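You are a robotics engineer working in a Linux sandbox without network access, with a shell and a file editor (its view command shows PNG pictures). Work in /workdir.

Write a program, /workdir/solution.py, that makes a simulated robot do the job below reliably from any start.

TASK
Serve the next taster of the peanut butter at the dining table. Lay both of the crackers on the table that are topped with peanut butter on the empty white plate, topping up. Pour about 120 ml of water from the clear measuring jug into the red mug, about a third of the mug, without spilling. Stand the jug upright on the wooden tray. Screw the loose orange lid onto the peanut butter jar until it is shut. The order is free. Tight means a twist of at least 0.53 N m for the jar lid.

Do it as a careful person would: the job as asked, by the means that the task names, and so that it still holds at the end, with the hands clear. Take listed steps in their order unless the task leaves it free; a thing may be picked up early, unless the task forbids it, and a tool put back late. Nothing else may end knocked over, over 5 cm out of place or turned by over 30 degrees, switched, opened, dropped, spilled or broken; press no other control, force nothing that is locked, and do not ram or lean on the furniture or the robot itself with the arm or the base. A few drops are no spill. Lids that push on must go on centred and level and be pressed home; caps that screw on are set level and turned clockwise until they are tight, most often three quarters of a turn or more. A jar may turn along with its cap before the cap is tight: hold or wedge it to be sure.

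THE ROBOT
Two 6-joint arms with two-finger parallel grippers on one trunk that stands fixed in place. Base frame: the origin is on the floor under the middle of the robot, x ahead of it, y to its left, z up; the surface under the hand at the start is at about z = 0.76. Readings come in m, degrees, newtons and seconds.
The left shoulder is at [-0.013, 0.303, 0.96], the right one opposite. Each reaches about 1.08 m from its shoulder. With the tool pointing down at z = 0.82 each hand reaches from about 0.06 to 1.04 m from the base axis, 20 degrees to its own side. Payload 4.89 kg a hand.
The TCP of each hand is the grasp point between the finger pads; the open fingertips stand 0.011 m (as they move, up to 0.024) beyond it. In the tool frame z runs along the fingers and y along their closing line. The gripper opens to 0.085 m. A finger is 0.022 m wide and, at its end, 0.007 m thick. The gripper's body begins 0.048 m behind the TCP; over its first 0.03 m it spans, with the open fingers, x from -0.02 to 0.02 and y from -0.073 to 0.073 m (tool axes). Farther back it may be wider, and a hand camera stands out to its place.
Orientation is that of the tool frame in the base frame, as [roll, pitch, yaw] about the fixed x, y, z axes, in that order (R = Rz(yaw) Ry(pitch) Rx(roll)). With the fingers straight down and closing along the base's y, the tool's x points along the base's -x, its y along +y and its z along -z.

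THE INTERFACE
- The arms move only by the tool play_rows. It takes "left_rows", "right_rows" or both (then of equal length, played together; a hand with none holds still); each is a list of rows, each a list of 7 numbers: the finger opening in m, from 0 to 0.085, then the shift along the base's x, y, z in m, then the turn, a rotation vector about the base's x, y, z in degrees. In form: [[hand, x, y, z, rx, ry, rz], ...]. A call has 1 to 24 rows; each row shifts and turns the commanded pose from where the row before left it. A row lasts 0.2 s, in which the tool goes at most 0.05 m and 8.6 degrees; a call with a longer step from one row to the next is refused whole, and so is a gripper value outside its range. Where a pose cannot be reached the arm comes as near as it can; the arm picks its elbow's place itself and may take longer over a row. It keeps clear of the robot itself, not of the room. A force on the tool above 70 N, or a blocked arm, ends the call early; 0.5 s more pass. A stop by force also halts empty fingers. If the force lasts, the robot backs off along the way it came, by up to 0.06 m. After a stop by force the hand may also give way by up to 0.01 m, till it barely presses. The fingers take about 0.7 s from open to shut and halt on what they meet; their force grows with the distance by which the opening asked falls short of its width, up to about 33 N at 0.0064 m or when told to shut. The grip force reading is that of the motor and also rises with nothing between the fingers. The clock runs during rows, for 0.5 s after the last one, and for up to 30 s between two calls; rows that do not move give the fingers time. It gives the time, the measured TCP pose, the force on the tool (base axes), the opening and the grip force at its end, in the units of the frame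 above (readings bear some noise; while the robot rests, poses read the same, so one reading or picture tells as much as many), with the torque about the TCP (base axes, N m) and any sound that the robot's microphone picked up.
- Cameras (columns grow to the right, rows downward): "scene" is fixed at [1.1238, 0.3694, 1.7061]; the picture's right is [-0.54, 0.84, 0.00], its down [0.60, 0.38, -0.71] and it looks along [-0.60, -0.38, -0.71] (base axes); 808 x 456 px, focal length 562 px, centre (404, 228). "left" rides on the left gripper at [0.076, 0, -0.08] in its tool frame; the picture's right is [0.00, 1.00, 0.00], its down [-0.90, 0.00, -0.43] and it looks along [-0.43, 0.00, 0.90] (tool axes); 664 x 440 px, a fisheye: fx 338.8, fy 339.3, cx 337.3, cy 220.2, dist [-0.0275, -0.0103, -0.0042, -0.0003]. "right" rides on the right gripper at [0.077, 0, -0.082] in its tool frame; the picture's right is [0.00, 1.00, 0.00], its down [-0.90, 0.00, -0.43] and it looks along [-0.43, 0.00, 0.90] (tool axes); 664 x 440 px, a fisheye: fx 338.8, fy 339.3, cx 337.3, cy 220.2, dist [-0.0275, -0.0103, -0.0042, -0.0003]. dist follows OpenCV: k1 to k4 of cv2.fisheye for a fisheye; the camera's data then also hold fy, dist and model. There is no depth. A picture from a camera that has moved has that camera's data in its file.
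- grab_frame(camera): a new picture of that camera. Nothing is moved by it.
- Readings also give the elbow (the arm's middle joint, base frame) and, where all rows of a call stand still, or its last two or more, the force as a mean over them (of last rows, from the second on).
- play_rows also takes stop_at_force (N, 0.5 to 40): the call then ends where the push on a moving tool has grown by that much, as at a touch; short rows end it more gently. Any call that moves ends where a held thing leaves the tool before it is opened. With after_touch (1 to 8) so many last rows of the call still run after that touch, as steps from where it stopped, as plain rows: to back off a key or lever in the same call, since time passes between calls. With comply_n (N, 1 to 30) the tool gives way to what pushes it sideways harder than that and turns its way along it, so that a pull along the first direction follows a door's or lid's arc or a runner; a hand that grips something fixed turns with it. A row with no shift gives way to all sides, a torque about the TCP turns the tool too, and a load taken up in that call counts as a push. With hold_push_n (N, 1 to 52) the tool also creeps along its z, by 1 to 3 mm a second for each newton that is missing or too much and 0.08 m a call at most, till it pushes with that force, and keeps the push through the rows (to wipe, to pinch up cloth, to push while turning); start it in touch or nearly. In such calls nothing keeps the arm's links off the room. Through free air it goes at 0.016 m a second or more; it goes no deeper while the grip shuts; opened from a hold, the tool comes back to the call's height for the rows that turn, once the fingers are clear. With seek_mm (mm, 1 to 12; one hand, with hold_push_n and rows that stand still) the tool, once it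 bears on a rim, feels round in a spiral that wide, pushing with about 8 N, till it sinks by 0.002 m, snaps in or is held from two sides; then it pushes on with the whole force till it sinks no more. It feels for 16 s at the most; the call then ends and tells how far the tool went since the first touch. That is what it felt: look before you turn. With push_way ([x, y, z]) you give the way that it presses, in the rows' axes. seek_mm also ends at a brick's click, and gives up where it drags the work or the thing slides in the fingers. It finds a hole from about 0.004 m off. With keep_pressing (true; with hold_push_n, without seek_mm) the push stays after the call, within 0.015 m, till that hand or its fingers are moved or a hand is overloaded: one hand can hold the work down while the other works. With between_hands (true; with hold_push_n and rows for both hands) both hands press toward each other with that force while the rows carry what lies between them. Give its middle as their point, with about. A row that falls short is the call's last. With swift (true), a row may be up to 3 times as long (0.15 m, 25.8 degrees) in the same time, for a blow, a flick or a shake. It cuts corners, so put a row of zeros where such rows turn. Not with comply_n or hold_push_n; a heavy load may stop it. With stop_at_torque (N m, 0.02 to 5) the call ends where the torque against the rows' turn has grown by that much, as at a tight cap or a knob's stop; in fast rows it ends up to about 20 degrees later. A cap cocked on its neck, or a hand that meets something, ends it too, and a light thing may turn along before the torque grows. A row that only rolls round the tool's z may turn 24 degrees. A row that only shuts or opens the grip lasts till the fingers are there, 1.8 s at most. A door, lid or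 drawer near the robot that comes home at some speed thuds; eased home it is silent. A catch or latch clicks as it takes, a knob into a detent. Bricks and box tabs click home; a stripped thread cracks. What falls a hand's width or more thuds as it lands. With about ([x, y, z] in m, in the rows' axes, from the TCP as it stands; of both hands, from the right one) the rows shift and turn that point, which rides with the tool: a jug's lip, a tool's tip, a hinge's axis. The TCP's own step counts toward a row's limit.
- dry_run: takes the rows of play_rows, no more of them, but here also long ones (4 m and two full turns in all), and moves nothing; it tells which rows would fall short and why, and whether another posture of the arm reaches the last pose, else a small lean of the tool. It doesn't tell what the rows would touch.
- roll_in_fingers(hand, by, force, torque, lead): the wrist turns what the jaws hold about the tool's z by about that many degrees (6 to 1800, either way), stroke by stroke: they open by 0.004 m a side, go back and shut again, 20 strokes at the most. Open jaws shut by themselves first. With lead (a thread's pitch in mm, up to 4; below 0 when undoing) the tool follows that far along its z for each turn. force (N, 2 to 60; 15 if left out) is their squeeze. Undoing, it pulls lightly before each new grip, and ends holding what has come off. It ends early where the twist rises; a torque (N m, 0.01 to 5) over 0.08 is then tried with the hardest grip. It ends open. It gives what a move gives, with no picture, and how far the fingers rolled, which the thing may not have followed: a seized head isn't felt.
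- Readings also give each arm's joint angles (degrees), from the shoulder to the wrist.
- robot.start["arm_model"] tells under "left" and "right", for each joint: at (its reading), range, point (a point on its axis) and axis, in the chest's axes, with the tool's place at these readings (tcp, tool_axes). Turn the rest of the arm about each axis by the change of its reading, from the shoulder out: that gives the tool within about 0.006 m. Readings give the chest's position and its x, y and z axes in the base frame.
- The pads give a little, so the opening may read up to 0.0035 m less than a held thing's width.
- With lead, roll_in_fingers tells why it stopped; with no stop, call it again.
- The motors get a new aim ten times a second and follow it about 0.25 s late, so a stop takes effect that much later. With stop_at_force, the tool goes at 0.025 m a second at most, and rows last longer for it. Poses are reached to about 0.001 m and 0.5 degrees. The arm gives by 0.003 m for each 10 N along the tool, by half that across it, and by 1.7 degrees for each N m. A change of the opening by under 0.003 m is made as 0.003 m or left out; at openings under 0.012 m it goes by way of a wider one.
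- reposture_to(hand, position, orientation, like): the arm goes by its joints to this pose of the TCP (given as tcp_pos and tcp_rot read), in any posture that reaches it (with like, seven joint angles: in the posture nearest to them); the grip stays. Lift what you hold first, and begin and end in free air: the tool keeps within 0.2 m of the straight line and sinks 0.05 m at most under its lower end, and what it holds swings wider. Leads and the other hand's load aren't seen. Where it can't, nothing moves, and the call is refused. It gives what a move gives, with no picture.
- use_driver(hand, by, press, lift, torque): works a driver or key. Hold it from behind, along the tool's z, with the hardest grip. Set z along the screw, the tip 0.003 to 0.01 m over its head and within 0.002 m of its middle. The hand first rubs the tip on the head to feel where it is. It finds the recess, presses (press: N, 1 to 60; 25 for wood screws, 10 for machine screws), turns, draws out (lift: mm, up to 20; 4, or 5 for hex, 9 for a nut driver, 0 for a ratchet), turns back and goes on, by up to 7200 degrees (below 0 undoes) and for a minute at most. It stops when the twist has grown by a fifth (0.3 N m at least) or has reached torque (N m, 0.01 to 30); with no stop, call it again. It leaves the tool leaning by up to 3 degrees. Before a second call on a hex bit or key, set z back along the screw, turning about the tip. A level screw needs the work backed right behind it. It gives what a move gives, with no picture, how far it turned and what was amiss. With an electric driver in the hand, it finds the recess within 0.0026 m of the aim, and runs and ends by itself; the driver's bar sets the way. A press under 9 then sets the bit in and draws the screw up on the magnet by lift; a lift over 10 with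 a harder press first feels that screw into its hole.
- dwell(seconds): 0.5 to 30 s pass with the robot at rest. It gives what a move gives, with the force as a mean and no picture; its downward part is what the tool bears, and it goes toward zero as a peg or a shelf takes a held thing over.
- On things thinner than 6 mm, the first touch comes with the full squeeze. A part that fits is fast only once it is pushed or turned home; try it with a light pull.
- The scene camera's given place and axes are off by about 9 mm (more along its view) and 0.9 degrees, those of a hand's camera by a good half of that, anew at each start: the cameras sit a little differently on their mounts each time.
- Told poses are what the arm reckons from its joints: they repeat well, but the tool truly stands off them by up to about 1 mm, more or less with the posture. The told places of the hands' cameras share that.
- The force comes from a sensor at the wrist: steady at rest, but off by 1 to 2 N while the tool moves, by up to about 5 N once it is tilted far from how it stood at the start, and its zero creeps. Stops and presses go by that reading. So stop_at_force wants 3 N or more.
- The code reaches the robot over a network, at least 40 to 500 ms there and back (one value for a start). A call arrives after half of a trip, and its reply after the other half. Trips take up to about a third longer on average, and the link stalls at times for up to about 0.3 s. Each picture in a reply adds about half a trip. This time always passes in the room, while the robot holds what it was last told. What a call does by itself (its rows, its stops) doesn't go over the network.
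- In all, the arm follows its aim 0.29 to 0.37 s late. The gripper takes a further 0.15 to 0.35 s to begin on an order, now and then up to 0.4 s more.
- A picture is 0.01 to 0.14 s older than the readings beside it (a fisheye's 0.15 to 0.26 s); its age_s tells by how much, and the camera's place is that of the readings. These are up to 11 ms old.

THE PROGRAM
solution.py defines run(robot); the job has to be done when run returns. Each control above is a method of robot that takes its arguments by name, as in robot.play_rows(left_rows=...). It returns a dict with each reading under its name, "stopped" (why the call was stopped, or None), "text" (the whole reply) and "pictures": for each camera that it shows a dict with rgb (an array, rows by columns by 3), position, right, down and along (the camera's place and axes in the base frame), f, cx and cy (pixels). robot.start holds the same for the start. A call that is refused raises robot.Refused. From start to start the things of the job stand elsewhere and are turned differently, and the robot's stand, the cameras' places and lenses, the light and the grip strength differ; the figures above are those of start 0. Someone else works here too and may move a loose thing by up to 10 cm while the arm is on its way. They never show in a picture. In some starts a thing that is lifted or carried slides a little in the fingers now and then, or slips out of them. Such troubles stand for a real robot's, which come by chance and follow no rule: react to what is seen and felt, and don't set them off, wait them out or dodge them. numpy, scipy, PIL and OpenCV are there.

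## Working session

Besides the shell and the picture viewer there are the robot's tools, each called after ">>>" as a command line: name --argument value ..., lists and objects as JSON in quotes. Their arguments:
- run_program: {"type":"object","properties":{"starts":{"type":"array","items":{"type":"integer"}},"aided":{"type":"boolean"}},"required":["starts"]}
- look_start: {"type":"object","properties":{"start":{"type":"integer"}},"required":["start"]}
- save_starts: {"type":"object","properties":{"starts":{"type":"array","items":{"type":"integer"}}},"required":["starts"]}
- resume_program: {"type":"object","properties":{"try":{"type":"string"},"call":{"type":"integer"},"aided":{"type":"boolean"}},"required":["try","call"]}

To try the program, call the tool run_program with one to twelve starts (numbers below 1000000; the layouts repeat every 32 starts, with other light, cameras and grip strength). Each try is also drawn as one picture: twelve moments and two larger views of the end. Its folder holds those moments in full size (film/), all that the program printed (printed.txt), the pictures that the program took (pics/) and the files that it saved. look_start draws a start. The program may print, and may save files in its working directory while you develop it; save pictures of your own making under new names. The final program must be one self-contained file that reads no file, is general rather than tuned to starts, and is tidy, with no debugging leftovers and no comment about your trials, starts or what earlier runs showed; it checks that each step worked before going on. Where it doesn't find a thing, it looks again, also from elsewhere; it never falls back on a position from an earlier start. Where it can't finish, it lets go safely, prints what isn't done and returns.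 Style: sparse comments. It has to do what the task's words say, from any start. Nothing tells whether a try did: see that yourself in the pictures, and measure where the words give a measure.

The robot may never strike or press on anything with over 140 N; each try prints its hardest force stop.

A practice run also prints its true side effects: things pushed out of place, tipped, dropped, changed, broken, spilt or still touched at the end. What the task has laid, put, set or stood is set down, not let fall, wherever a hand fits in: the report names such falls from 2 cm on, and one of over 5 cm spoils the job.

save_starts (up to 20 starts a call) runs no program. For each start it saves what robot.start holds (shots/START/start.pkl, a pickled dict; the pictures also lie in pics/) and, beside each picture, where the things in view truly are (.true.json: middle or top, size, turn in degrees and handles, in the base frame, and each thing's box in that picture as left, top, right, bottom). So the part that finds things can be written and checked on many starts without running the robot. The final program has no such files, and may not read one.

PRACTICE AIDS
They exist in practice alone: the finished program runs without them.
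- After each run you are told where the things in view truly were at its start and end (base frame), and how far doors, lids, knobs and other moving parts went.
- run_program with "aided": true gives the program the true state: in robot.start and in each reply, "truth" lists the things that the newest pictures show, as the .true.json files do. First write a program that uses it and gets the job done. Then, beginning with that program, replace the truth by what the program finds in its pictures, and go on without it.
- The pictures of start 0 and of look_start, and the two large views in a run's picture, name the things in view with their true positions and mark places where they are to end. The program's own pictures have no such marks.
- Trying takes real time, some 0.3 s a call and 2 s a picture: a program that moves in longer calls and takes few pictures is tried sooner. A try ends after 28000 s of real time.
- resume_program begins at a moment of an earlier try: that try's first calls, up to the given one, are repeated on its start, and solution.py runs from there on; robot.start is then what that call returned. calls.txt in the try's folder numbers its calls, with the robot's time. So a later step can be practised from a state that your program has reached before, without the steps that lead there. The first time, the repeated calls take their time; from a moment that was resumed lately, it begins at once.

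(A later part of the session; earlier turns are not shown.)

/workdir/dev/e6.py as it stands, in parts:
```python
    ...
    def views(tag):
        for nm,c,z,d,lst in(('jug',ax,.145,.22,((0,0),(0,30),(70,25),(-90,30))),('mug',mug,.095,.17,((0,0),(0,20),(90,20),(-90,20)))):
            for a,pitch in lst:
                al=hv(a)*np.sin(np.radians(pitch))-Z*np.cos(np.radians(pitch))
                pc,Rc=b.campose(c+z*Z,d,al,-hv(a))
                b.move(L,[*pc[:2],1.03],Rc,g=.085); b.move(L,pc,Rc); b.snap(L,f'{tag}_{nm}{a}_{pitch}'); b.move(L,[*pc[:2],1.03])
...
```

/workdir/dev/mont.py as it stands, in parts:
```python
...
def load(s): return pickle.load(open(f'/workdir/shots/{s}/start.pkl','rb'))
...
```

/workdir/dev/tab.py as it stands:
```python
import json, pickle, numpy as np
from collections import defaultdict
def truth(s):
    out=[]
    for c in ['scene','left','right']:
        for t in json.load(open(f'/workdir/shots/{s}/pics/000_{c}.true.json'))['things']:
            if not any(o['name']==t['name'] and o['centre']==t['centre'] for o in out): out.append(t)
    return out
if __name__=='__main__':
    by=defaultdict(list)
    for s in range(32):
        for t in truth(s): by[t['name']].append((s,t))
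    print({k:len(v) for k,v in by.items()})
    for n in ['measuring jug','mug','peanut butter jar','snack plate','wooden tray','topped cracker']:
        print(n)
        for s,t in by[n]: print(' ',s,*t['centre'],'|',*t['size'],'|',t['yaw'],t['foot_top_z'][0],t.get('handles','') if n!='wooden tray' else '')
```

View /workdir/out/a.png

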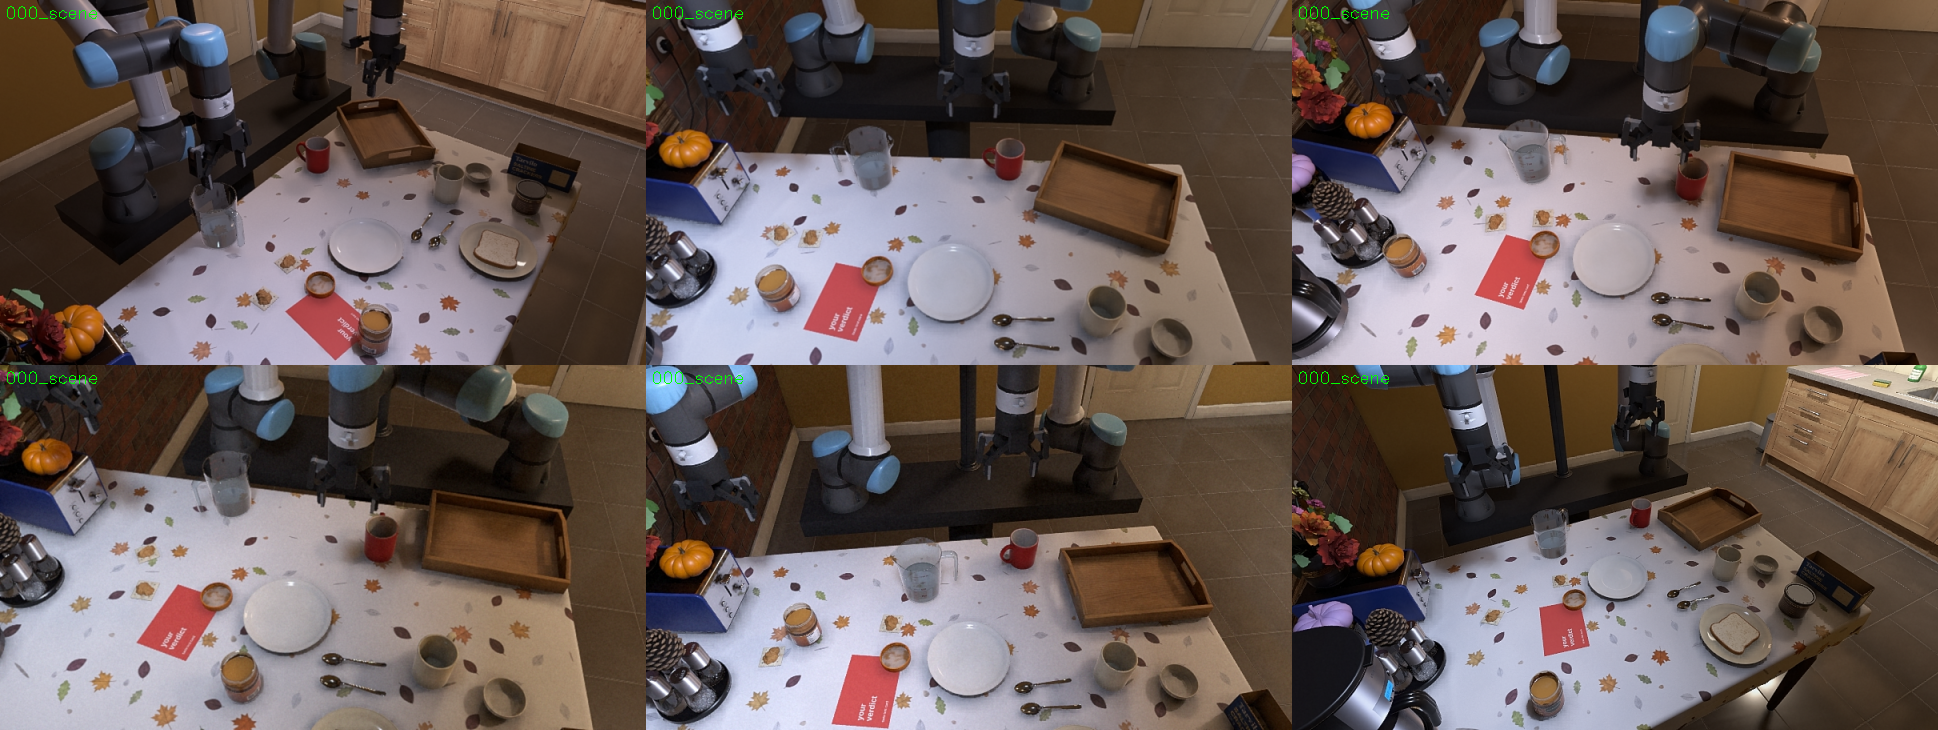

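```bash
mkdir -p /workdir/src; cd /workdir; cat > src/10_core.py <<'E'
"""Serve the peanut butter taster: pour the water, lay the crackers, shut the jar.

Lengths are in metres and angles in degrees, in the robot's base frame.
"""
from dataclasses import dataclass
from functools import cached_property

import cv2
import numpy as np
from scipy import ndimage
from scipy.optimize import least_squares, minimize
from scipy.spatial.transform import Rotation

TABLE = 0.76
UP = np.array([0.0, 0.0, 1.0])
OPEN = 0.085


class Trouble(Exception):
    """A step did not work."""


class Slipped(Trouble):
    """The fingers lost what they held."""


# ---------------------------------------------------------------- geometry

def turn(vector):
    return Rotation.from_rotvec(vector, degrees=True).as_matrix()


def turn_vector(R):
    return Rotation.from_matrix(R).as_rotvec(degrees=True)


def unit(v):
    return np.asarray(v, float) / np.linalg.norm(v)


def heading(azimuth, elevation=0.0):
    a, e = np.radians(azimuth), np.radians(elevation)
    return np.stack([np.cos(a) * np.cos(e), np.sin(a) * np.cos(e), np.sin(e) + 0 * a], -1)


def azimuth_of(v):
    return np.degrees(np.arctan2(v[1], v[0]))


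def wrap(angle, period=360):
    return (angle + period / 2) % period - period / 2


def apart(a, b):
    return np.hypot(a[0] - b[0], a[1] - b[1])


def at_height(p, height):
    return np.array([p[0], p[1], TABLE + height])


def frame(z, x):
    z = unit(z)
    x = unit(x - z * np.dot(x, z))
    return np.column_stack([x, np.cross(z, x), z])


def downward(yaw, lean=0.0):
    """Fingers down, camera toward yaw, leant about the closing line."""
    return frame(-UP, heading(yaw)) @ turn([0, lean, 0])


def swing_and_yaw(R):
    axis = np.cross(-UP, R[:, 2])
    sine = np.linalg.norm(axis)
    swing = axis / max(sine, 1e-9) * np.degrees(np.arctan2(sine, -R[2, 2]))
    return swing, azimuth_of(turn(-swing) @ R[:, 0])


class Line:
    """A straight way between two poses; calling it with 0..1 gives a pose."""

    def __init__(self, start, goal, far_round=False):
        self.start, self.shift = start[0], goal[0] - start[0]
        self.swing, self.yaw = swing_and_yaw(start[1])
        swing, yaw = swing_and_yaw(goal[1])
        self.tip, self.spin = swing - self.swing, wrap(yaw - self.yaw)
        if far_round:
            self.spin -= np.copysign(360, self.spin)

    def __call__(self, s):
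        return (self.start + s * self.shift,
                turn(self.swing + s * self.tip) @ downward(self.yaw + s * self.spin))

    def steps(self, shift, angle):
        return max(np.linalg.norm(self.shift) / shift,
                   (np.linalg.norm(self.tip) + abs(self.spin)) / angle, 0.01)


def clearance(balls, posts):
    """Least gap between balls (x, y, z, radius) and upright posts (x, y, radius, top)."""
    b, p = np.asarray(balls)[:, None], np.asarray(posts)[None]
    side = np.linalg.norm(b[..., :2] - p[..., :2], axis=-1) - p[..., 2]
    above = b[..., 2] - p[..., 3]
    gap = np.where((side > 0) & (above > 0), np.hypot(side, above), np.maximum(side, above))
    return (gap - b[..., 3]).min()


# ---------------------------------------------------------------- arms

class Chain:
    """Kinematics of one arm."""
    JOINTS = [0, 1, 3, 4, 5, 6]

    def __init__(self, model, chest):
        self.rest, self.limits, self.points, self.axes = (
            np.array(model[key], float)[self.JOINTS] for key in ("at", "range", "point", "axis"))
        self.points += chest
        self.axes /= np.linalg.norm(self.axes, axis=1, keepdims=True)
        self.tcp = np.array(model["tcp"]) + chest
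        self.tool = Rotation.from_matrix(np.array(model["tool_axes"]).T).as_matrix()

    def forward(self, q):
        R, t, points, axes = np.eye(3), np.zeros(3), [], []
        for point, axis, step in zip(self.points, self.axes, turn(self.axes * (q - self.rest)[:, None])):
            points.append(R @ point + t)
            axes.append(R @ axis)
            t, R = t + R @ (point - step @ point), R @ step
        return R @ self.tcp + t, R @ self.tool, np.array(points), np.array(axes)

    def inverse(self, pose, q):
        for _ in range(25):
            p, R, points, axes = self.forward(q)
            error = np.r_[pose[0] - p, 0.3 * np.radians(turn_vector(pose[1] @ R.T))]
            if np.linalg.norm(error) < 3e-4:
                return q
            J = np.vstack([np.cross(axes, p - points).T, 0.3 * axes.T])
            step = np.degrees(np.linalg.solve(J.T @ J + 1e-5 * np.eye(6), J.T @ error))
            q = q + step * min(1, 20 / np.abs(step).max())
        return None

    def margin(self, q):
        """Degrees to the nearest joint stop or to the stretched elbow."""
        return min((q - self.limits[:, 0]).min(), (self.limits[:, 1] - q).min(), q[2] - 10)

    def trace(self, poses, q):
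        for pose in poses:
            before, q = q, self.inverse(pose, q)
            if q is None or self.margin(q) < 1.5 or np.abs(q - before).max() > 45:
                return None
        return q

    def route(self, q, goal):
        """The straight way from joint angles q to a pose and the angles there, or None."""
        start = self.forward(q)[:2]
        for far_round in (False, True):
            line = Line(start, goal, far_round)
            count = int(np.ceil(line.steps(0.06, 20)))
            end = self.trace([line((i + 1) / count) for i in range(count)], q)
            if end is not None:
                return line, end
        return None

    def balls(self, q, opening):
        """The forearm, wrist, camera and fingers as balls."""
        p, R, points, _ = self.forward(q)
        y = opening / 2
        half = [(0.006, y + 0.003, 0.009, 0.006), (-0.006, y + 0.003, 0.009, 0.006),
                (0, y + 0.006, -0.012, 0.012), (0, y + 0.014, -0.036, 0.018), (0, 0.053, -0.065, 0.023)]
        hand = np.array(half + [(a, -b, c, r) for a, b, c, r in half] + [
            (0, 0, -0.08, 0.032), (0, 0, -0.125, 0.045), (0, 0, -0.18, 0.045), (0, 0, -0.242, 0.055),
            (0.078, 0, -0.092, 0.03)])
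        hand[:, :3] = p + hand[:, :3] @ R.T
        forearm = [np.r_[points[3] + s * (points[2] - points[3]), 0.055] for s in (0, 0.25, 0.5)]
        return np.vstack([hand, forearm, np.r_[points[4], 0.06]])


class Hand:
    """One arm with its gripper and camera. Both hands share the latest readings."""

    def __init__(self, robot, side, readings):
        self.robot, self.side, self.readings = robot, side, readings
        self.chain = Chain(robot.start["arm_model"][side], np.array(robot.start["chest position"]))
        self.opening = OPEN
        self.mount = np.zeros(6)

    def read(self, name):
        return np.array(self.readings[f"{self.side}_{name}"], float)

    @property
    def position(self):
        return self.read("tcp_pos")

    @property
    def rotation(self):
        return Rotation.from_euler("xyz", self.read("tcp_rot"), degrees=True).as_matrix()

    @property
    def yaw(self):
        return swing_and_yaw(self.rotation)[1]

    @property
    def joints(self):
        return self.read("joint angles")[Chain.JOINTS]

    @property
    def width(self):
        return float(self.read("grip_width"))

    def plan(self, *poses, q=None):
        """Joint angles at each of these poses in turn, or None if one is out of reach."""
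        q, angles = self.joints if q is None else q, []
        for pose in poses:
            route = self.chain.route(q, pose)
            if route is None:
                return None
            q = route[1]
            angles.append(q)
        return angles

    def play(self, rows, **options):
        """Returns whether the touch or twist that was asked for stopped the rows."""
        rows = [[float(v) for v in row] for row in rows]
        reply = self.robot.play_rows(**{f"{self.side}_rows": rows}, **options)
        self.readings.update(reply)
        self.opening = rows[-1][0]
        why = reply["stopped"]
        if why and "left the tool" in why:
            raise Slipped(f"the {self.side} hand lost its hold")
        if why and "asked" not in why:
            raise Trouble(why)
        if not why and any("out of reach" in key for key in reply):
            raise Trouble(f"the {self.side} arm fell short")
        return bool(why)

    def sweep(self, way, steps, still=1, **options):
        """Follows way(0..1) in about so many rows, easing in and out."""
        calls = int(np.ceil(steps / 19))
        p, R = self.position, self.rotation
        for call in range(calls):
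            count = int(np.ceil(steps / calls)) + 2
            speed = np.minimum(np.minimum(np.arange(1, count + 1), np.arange(count, 0, -1)), 3)
            rows = []
            for s in (call + np.cumsum(speed) / speed.sum()) / calls:
                p1, R1 = way(s)
                rows.append([self.opening, *(p1 - p), *turn_vector(R1 @ R.T)])
                p, R = p1, R1
            if call == calls - 1:
                rows += [[self.opening] + [0] * 6] * still
            if self.play(rows, **options):
                return True
        return False

    def move(self, position=None, rotation=None, pace=1.0, still=1, **options):
        goal = (self.position if position is None else np.asarray(position, float),
                self.rotation if rotation is None else rotation)
        route = self.chain.route(self.joints, goal)
        if route is None:
            raise Trouble(f"the {self.side} arm cannot reach {np.round(goal[0], 2)}")
        far_round = abs(route[0].spin - Line((self.position, self.rotation), goal).spin) > 180
        line = Line((self.position, self.rotation), goal, far_round)
        return self.sweep(line, line.steps(0.045 * pace, 8 * pace), still, **options)

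    def rise(self, height, pace=1.0):
        if self.position[2] < TABLE + height - 0.003:
            self.move(at_height(self.position, height), pace=pace, still=0)

    def feel(self, shift, force):
        """Creeps along shift until something is touched; returns whether it was."""
        count = int(np.clip(np.ceil(np.linalg.norm(shift) / 0.003), 1, 24))
        return self.play([[self.opening, *(np.asarray(shift) / count), 0, 0, 0]] * count, stop_at_force=force)

    def grip(self, opening):
        self.play([[opening] + [0] * 6] * 3)
        return self.width

    def wait(self, seconds=0.5):
        self.readings.update(self.robot.dwell(seconds=seconds))

    def look(self):
        self.wait()
        return View(self.robot.grab_frame(camera=self.side)["pictures"][self.side], self.mount)
E
cat > src/20_view.py <<'E'


# ---------------------------------------------------------------- cameras

class View:
    """A picture from a hand's fisheye, with the correction of its mount."""

    def __init__(self, picture, mount):
        self.rgb = picture["rgb"]
        self.focal = np.array([picture["f"], picture["fy"]])
        self.centre = np.array([picture["cx"], picture["cy"]])
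        self.dist = picture["dist"]
        axes = np.column_stack([picture[key] for key in ("right", "down", "along")])
        self.told = np.array(picture["position"], float), Rotation.from_matrix(axes).as_matrix()
        self.remount(mount)

    def remount(self, mount):
        self.position = self.told[0] + self.told[1] @ mount[:3]
        self.rotation = self.told[1] @ turn(mount[3:])

    @cached_property
    def log(self):
        return np.log(cv2.GaussianBlur(self.rgb.astype(np.float32), (0, 0), 0.6) + 6)

    @cached_property
    def valid(self):
        """The pixels that show neither the fingers nor the black corners."""
        v, u = np.indices(self.rgb.shape[:2])
        valid = (np.hypot(u - self.centre[0], v - self.centre[1]) < 335).astype(np.uint8)
        finger = np.array([[85, 255], [150, 255], [250, 335], [320, 440], [0, 440], [0, 385], [85, 385]])
        for side in (-1, 1):
            cv2.fillPoly(valid, [(finger * [side, 1] + [self.centre[0], 0]).astype(np.int32)], 0)
        return valid

    def bend(self, t):
        return t * np.polyval([*self.dist[::-1], 1], t * t)

    def project(self, points):
        local = (points - self.position) @ self.rotation
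        off = np.hypot(local[..., 0], local[..., 1]) + 1e-9
        angle = np.minimum(np.arctan2(off, local[..., 2]), 1.35)
        return local[..., :2] * (self.bend(angle) / off)[..., None] * self.focal + self.centre

    def sample(self, points, image=None):
        """The log colours (or the image's values) at points, and which of them are in sight."""
        uv = self.project(points).astype(np.float32)
        grid = uv if uv.ndim == 3 else uv.reshape(-1, uv.shape[-2], 2)
        values = cv2.remap(self.log if image is None else image, grid, None, cv2.INTER_LINEAR,
                           borderMode=cv2.BORDER_REPLICATE)
        seen = cv2.remap(self.valid, grid, None, cv2.INTER_NEAREST) > 0
        return values.reshape(uv.shape[:-1] + values.shape[2:]), seen.reshape(uv.shape[:-1])


class Grid:
    """A level raster over a box (x0, x1, y0, y1); rows run along x."""

    def __init__(self, box, cell):
        self.corner, self.cell = np.array([box[0], box[2]]), cell
        self.x, self.y = np.meshgrid(np.arange(box[0], box[1], cell), np.arange(box[2], box[3], cell),
                                     indexing="ij")

    def points(self, height):
        return np.stack([self.x, self.y, np.full_like(self.x, TABLE + height)], -1)

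    def place(self, index):
        return self.corner + np.asarray(index) * self.cell


def cloth_matches(views, grid, reach):
    """Camera rays toward the same bits of the cloth's print, for each pair of views."""
    half, maps, matches = 16, [], []
    for view in views:
        colour, seen = view.sample(grid.points(0))
        grey = colour.mean(2)
        pale = (grey > np.percentile(grey[seen], 80) - 0.6) & (np.ptp(colour, axis=2) < 0.45)
        usable = (cv2.blur(pale.astype(np.float32), (61, 61)) > 0.55) & ndimage.binary_erosion(seen, iterations=half + 6)
        maps.append((cv2.GaussianBlur(grey, (0, 0), 1) - cv2.GaussianBlur(grey, (0, 0), 6), usable))

    def apex(a, b, c):
        return 0.5 * (a - c) / (a - 2 * b + c - 1e-9)

    def ray(view, index):
        return (at_height(grid.place(index), 0) - view.position) @ view.rotation

    wide = half + reach
    for i, (first, first_usable) in enumerate(maps):
        for j, (second, second_usable) in enumerate(maps[:i]):
            mask = np.zeros(first.shape, np.uint8)
            mask[wide:-wide, wide:-wide] = (first_usable & second_usable)[wide:-wide, wide:-wide]
            corners = cv2.goodFeaturesToTrack(np.clip(first, -0.15, 0.15), 120, 0.01, 14, mask=mask, blockSize=13)
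            for c, r in [] if corners is None else corners.reshape(-1, 2).astype(int):
                score = cv2.matchTemplate(second[r - wide:r + wide + 1, c - wide:c + wide + 1],
                                          first[r - half:r + half + 1, c - half:c + half + 1], cv2.TM_CCOEFF_NORMED)
                y, x = np.unravel_index(score.argmax(), score.shape)
                if score[y, x] > 0.85 and min(x, y) > 0 and max(x, y) < 2 * reach:
                    there = (r + y - reach + apex(*score[y - 1:y + 2, x]), c + x - reach + apex(*score[y, x - 1:x + 2]))
                    matches.append((i, j, ray(views[i], (r, c)), ray(views[j], there)))
    return matches


def calibrate(views, box):
    """The mount correction (shift, turn) with which all views agree about the cloth."""
    grid, scale = Grid(box, 0.001), np.array([1e-3] * 3 + [1] * 3)
    places, axes = (np.array([view.told[k] for view in views]) for k in (0, 1))
    mount = np.zeros(6)

    def hits(x, which, rays):
        eye = places[which] + axes[which] @ (x[:3] * 1e-3)
        way = np.einsum("nij,nj->ni", axes[which], rays @ turn(x[3:]).T)
        return eye[:, :2] + way[:, :2] * (TABLE - eye[:, 2:]) / way[:, 2:]

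    for reach, widths in ((26, (8, 4, 2, 1, 0.5)), (4, (0.5, 0.4, 0.4))):
        matches = cloth_matches(views, grid, reach)
        if len(matches) < 20:
            raise Trouble("too little of the cloth was seen to check the camera")
        i, j, first, second = (np.array(part) for part in zip(*matches))

        def misses(x):
            return 1e3 * (hits(x, i, first) - hits(x, j, second))

        x = mount / scale
        for width in widths:
            weight = 1 / np.hypot(width, np.linalg.norm(misses(x), axis=1, keepdims=True))
            x = least_squares(lambda x: np.r_[(misses(x) * weight).ravel(), x / [8, 8, 8, 1, 1, 1]], x).x
        mount = x * scale
        for view in views:
            view.remount(mount)
    return mount
E
cat > dev/rec.py <<'E'


# ---- dev recorder
import pickle as _pk, sys as _sys, traceback as _tb
_LOG=[]; TRUTH=[]
class _Rec:
    def __init__(s,robot): s._r=robot; s.start=robot.start; s.Refused=robot.Refused; s.last=robot.start; s.n=0; s._t(robot.start)
    def _t(s,r):
        for t in r.get('truth') or []:
            if 'centre' not in t: continue
            same=[o for o in TRUTH if o['name']==t['name']]
            if t['name'] in('mug','topped cracker','peanut butter dollop','teaspoon'): same=[o for o in same if apart(o['centre'],t['centre'])<.03]
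            for o in same: TRUTH.remove(o)
            TRUTH.append(t)
    def __getattr__(s,name):
        f=getattr(s._r,name)
        def call(**k):
            r=f(**k); s._t(r); s.n+=1
            fr=_sys._getframe(1); st=[]
            while fr and fr.f_code.co_name!='run': st.append(fr.f_code.co_name); fr=fr.f_back
            e=dict(call=name,n=s.n,stack=st[::-1],truth=r.get('truth'),opt={a:b for a,b in k.items() if 'rows' not in a},tag=getattr(s,'_tag',''))
            if name=='grab_frame':
                p=dict(r['pictures'][k['camera']]); p['png']=cv2.imencode('.png',p.pop('rgb'))[1]; e['pic']=p
            else: s.last=r
            e['state']={a:b for a,b in s.last.items() if a not in('pictures','arm_model','truth','text')}
            _LOG.append(e); return r
        return call
    _tag=''
_run=run
def run(robot):
    np.set_printoptions(precision=4,suppress=True,linewidth=170)
    try: _run(_Rec(robot))
    except Exception: _tb.print_exc(file=_sys.stdout)
    finally: _pk.dump(dict(log=_LOG,model=robot.start.get('arm_model')),open('log.pkl','wb'))
E
cat > dev/collect.py <<'E'

def run(robot):
    rd=dict(robot.start); L=Hand(robot,'left',rd); R=Hand(robot,'right',rd); rng=np.random.default_rng(int(L.position[0]*1e4))
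    def shot(h,tag,p,yaw,low=False):
        if h.plan((at_height(p,max(p[2]-TABLE,.2)),downward(yaw)),(p,downward(yaw))) is None: print('skip',tag); return
        if p[2]<TABLE+.2 or h.position[2]<TABLE+.2:
            h.rise(.2); h.move(at_height(p,max(p[2]-TABLE,.2)),downward(yaw),still=0)
        h.move(p,downward(yaw)); robot._tag=tag; h.look()
    def T(name): return [t for t in TRUTH if t['name']==name]
    jit=lambda:np.r_[rng.uniform(-.008,.008,2),0]
    L.move([.38,.4,1.12])
    for yaw,h in((180,.34),(270,.27),(90,.34),(20,.27)): shot(R,'survey',at_height([.6,-.25],h)+.1*heading(yaw),yaw)
    for t in T('topped cracker'): shot(R,'cracker',at_height(t['centre'],.12)+jit(),rng.uniform(70,190))
    for t in T('jar lid'): shot(R,'lid',at_height(t['centre'],.12)+jit(),rng.uniform(70,260))
    for t in T('peanut butter jar'):
        for yaw in(170,80): shot(R,'jar',at_height(t['centre'],.17)+jit(),yaw)
    for t in T('snack plate'): shot(R,'plate',at_height(t['centre'],.065)+jit()+[.03,0,0],rng.uniform(120,240))
    R.rise(.25); R.move([.62,-.45,1.2],downward(180))
    for yaw,h in((90,.34),(180,.27),(270,.34),(340,.27)): shot(L,'survey',at_height([.44,.1],h)+.1*heading(yaw),yaw)
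    for t in T('measuring jug'):
        c=at_height(t['centre'],.225)-.0135*heading(t['yaw'])+jit()
        for yaw in(330,240,150,70): shot(L,'jug',c,yaw)
    for t in T('mug'):
        if t['centre'][0]<.6:
            for yaw in(90,210): shot(L,'mug',at_height(t['centre'],.225)+jit(),yaw)
E
cat > build.sh <<'E'
#!/bin/bash
# build.sh dev|final [extra files]
cd /workdir; m=$1; shift
case $m in
 final) cat src/*.py > solution.py;;
 dev) cat src/*.py "$@" dev/rec.py > solution.py;;
 exp) cat src/[123]*.py "$@" dev/rec.py > solution.py;;
esac
python3 -m py_compile solution.py && wc -l solution.py
E
chmod +x build.sh; ./build.sh exp dev/collect.py
cat > dev/fake2.py <<'E'
# kinematics-only stand-in
import sys,os,pickle; os.chdir('/workdir'); sys.path.insert(0,'dev')
from tab import truth
exec(open('solution.py').read())
class Fake:
    class Refused(Exception): pass
    def __init__(s,n=0):
        s.start=pickle.load(open(f'shots/{n}/start.pkl','rb')); s.st=dict(s.start); s.start['truth']=truth(n); s.t=0
        s.arm={h:Chain(s.start['arm_model'][h],np.array([0,0,.96])) for h in('left','right')}; s.qq={h:s.arm[h].rest.copy() for h in s.arm}
    def play_rows(s,**k):
        for h in s.arm:
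            if h+'_rows' not in k: continue
            p,R=s.arm[h].forward(s.qq[h])[:2]; assert len(k[h+'_rows'])<=24
            for r in k[h+'_rows']:
                assert np.linalg.norm(r[1:4])<=.05 and np.linalg.norm(r[4:])<=8.6,r
                p=p+r[1:4]; R=turn(r[4:])@R; q=s.arm[h].inverse((p,R),s.qq[h]); s.t+=.2
                assert q is not None and s.arm[h].margin(q)>0,(h,p,q,s.qq[h]); s.qq[h]=q
            s.st[h+'_tcp_pos']=list(p.round(4)); s.st[h+'_tcp_rot']=list(Rotation.from_matrix(R).as_euler('xyz',degrees=True)); s.st[h+'_joint angles']=list(np.insert(q,2,0)); s.t+=.7
            if '-v' in sys.argv: print(h,p.round(3),q.round(0))
        return dict(s.st)
    def dwell(s,seconds): s.t+=seconds; return {**s.st,'left_mean force':[0,0,0],'right_mean force':[0,0,0]}
    def grab_frame(s,camera): return {'pictures':{camera:dict(s.start['pictures'][camera])}}
if __name__=='__main__':
    os.chdir('/tmp')
    for n in [int(a) for a in sys.argv[1:] if a!='-v']:
        os.chdir('/workdir'); f=Fake(n); os.chdir('/tmp'); TRUTH.clear(); run(f); print(n,'time',round(f.t))
E
time python3 dev/fake2.py 0 1 14 24 31
```

```text
469 solution.py
skip survey
0 time 107
skip survey
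1 time 115
skip plate
skip survey
14 time 99
skip survey
24 time 114
skip survey
31 time 115
real	0m3.712s
user	0m3.168s
sys	0m0.400s
```

```bash
cd /workdir; python3 dev/fake2.py 0 -v | head -40
```

```text
left [0.38 0.4  1.12] [-21. -28. 114.  86.  90. -21.]
right [ 0.5  -0.25  1.1 ] [  5.  -5. 101.  96.  90.   5.]
right [ 0.6  -0.35  1.03] [ -7.   7.  99. 106.  90. -97.]
right [ 0.6   -0.25   1.065] [  4.   9.  92. 101.  90.   4.]
right [ 0.6  -0.15  1.1 ] [ 14.  13.  81.  95.  90. 104.]
right [ 0.694 -0.216  1.03 ] [  6.  23.  78. 102.  90. 166.]
right [ 0.571 -0.424  0.96 ] [-16.   6. 111. 117.  90.  83.]
right [ 0.571 -0.424  0.88 ] [-16.  13. 117. 130.  90.  83.]
right [ 0.571 -0.424  0.96 ] [-16.   6. 111. 117.  90.  83.]
right [ 0.506 -0.291  0.96 ] [ -1.  -0. 118. 118.  90.  18.]
right [ 0.506 -0.291  0.88 ] [ -1.   7. 125. 132.  90.  18.]
right [ 0.506 -0.291  0.96 ] [ -1.  -0. 118. 118.  90.  18.]
right [ 0.776 -0.456  0.96 ] [-14.  33.  74. 107.  90.  -4.]
right [ 0.776 -0.456  0.93 ] [-14.  34.  77. 111.  90.  -4.]
right [ 0.776 -0.456  0.96 ] [-14.  33.  74. 107.  90.  -4.]
right [ 0.776 -0.454  0.96 ] [-13.  33.  74. 107.  90.  87.]
right [ 0.777 -0.454  0.93 ] [-13.  34.  77. 111.  90.  87.]
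right [ 0.776 -0.454  0.96 ] [-13.  33.  74. 107.  90.  87.]
right [ 0.644 -0.085  0.96 ] [ 18.  27.  83. 110.  90.  51.]
right [ 0.644 -0.085  0.825] [ 18.  36.  92. 127.  90.  51.]
right [ 0.644 -0.085  1.01 ] [ 18.  25.  79. 104.  90.  51.]
right [ 0.62 -0.45  1.2 ] [-17.   8.  73.  81.  90. -17.]
left [0.44 0.2  1.1 ] [ 12. -10. 105.  95.  90. -78.]
left [0.34 0.1  1.03] [ 30. -10. 116. 106.  90.  30.]
left [ 0.44 -0.    1.1 ] [ 34.   8.  88.  96.  90. 124.]
skip survey
left [ 0.421 -0.064  1.042] [ 40.  15.  88. 103.  90. -20.]
left [ 0.403 -0.128  0.985] [  46.   22.   87.  109.   90. -164.]
left [ 0.403 -0.128  0.985] [ 46.  22.  87. 109.  90. -29.]
left [ 0.403 -0.128  0.985] [ 46.  22.  87. 109.  90. 106.]
left [ 0.403 -0.128  0.985] [ 46.  22.  87. 109.  90.  16.]
left [ 0.403 -0.128  0.985] [ 46.  22.  87. 109.  90. -64.]
left [0.269 0.105 0.985] [ 36. -15. 127. 111.  90. -54.]
left [0.261 0.103 0.985] [ 37. -16. 127. 111.  90.  67.]
0 time 107
```

```bash
cd /workdir; sed -i 's/((90,.34),(180,.27),(270,.34),(340,.27))/((270,.34),(180,.27),(90,.34),(10,.27))/; s/(90,.34),(20,.27)): shot(R/(90,.34),(30,.27)): shot(R/; s/in(330,240,150,70)/in(20,110,200,290)/' dev/collect.py; ./build.sh exp dev/collect.py; python3 dev/fake2.py 0 14
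```

```text
469 solution.py
0 time 104
skip plate
14 time 95
```

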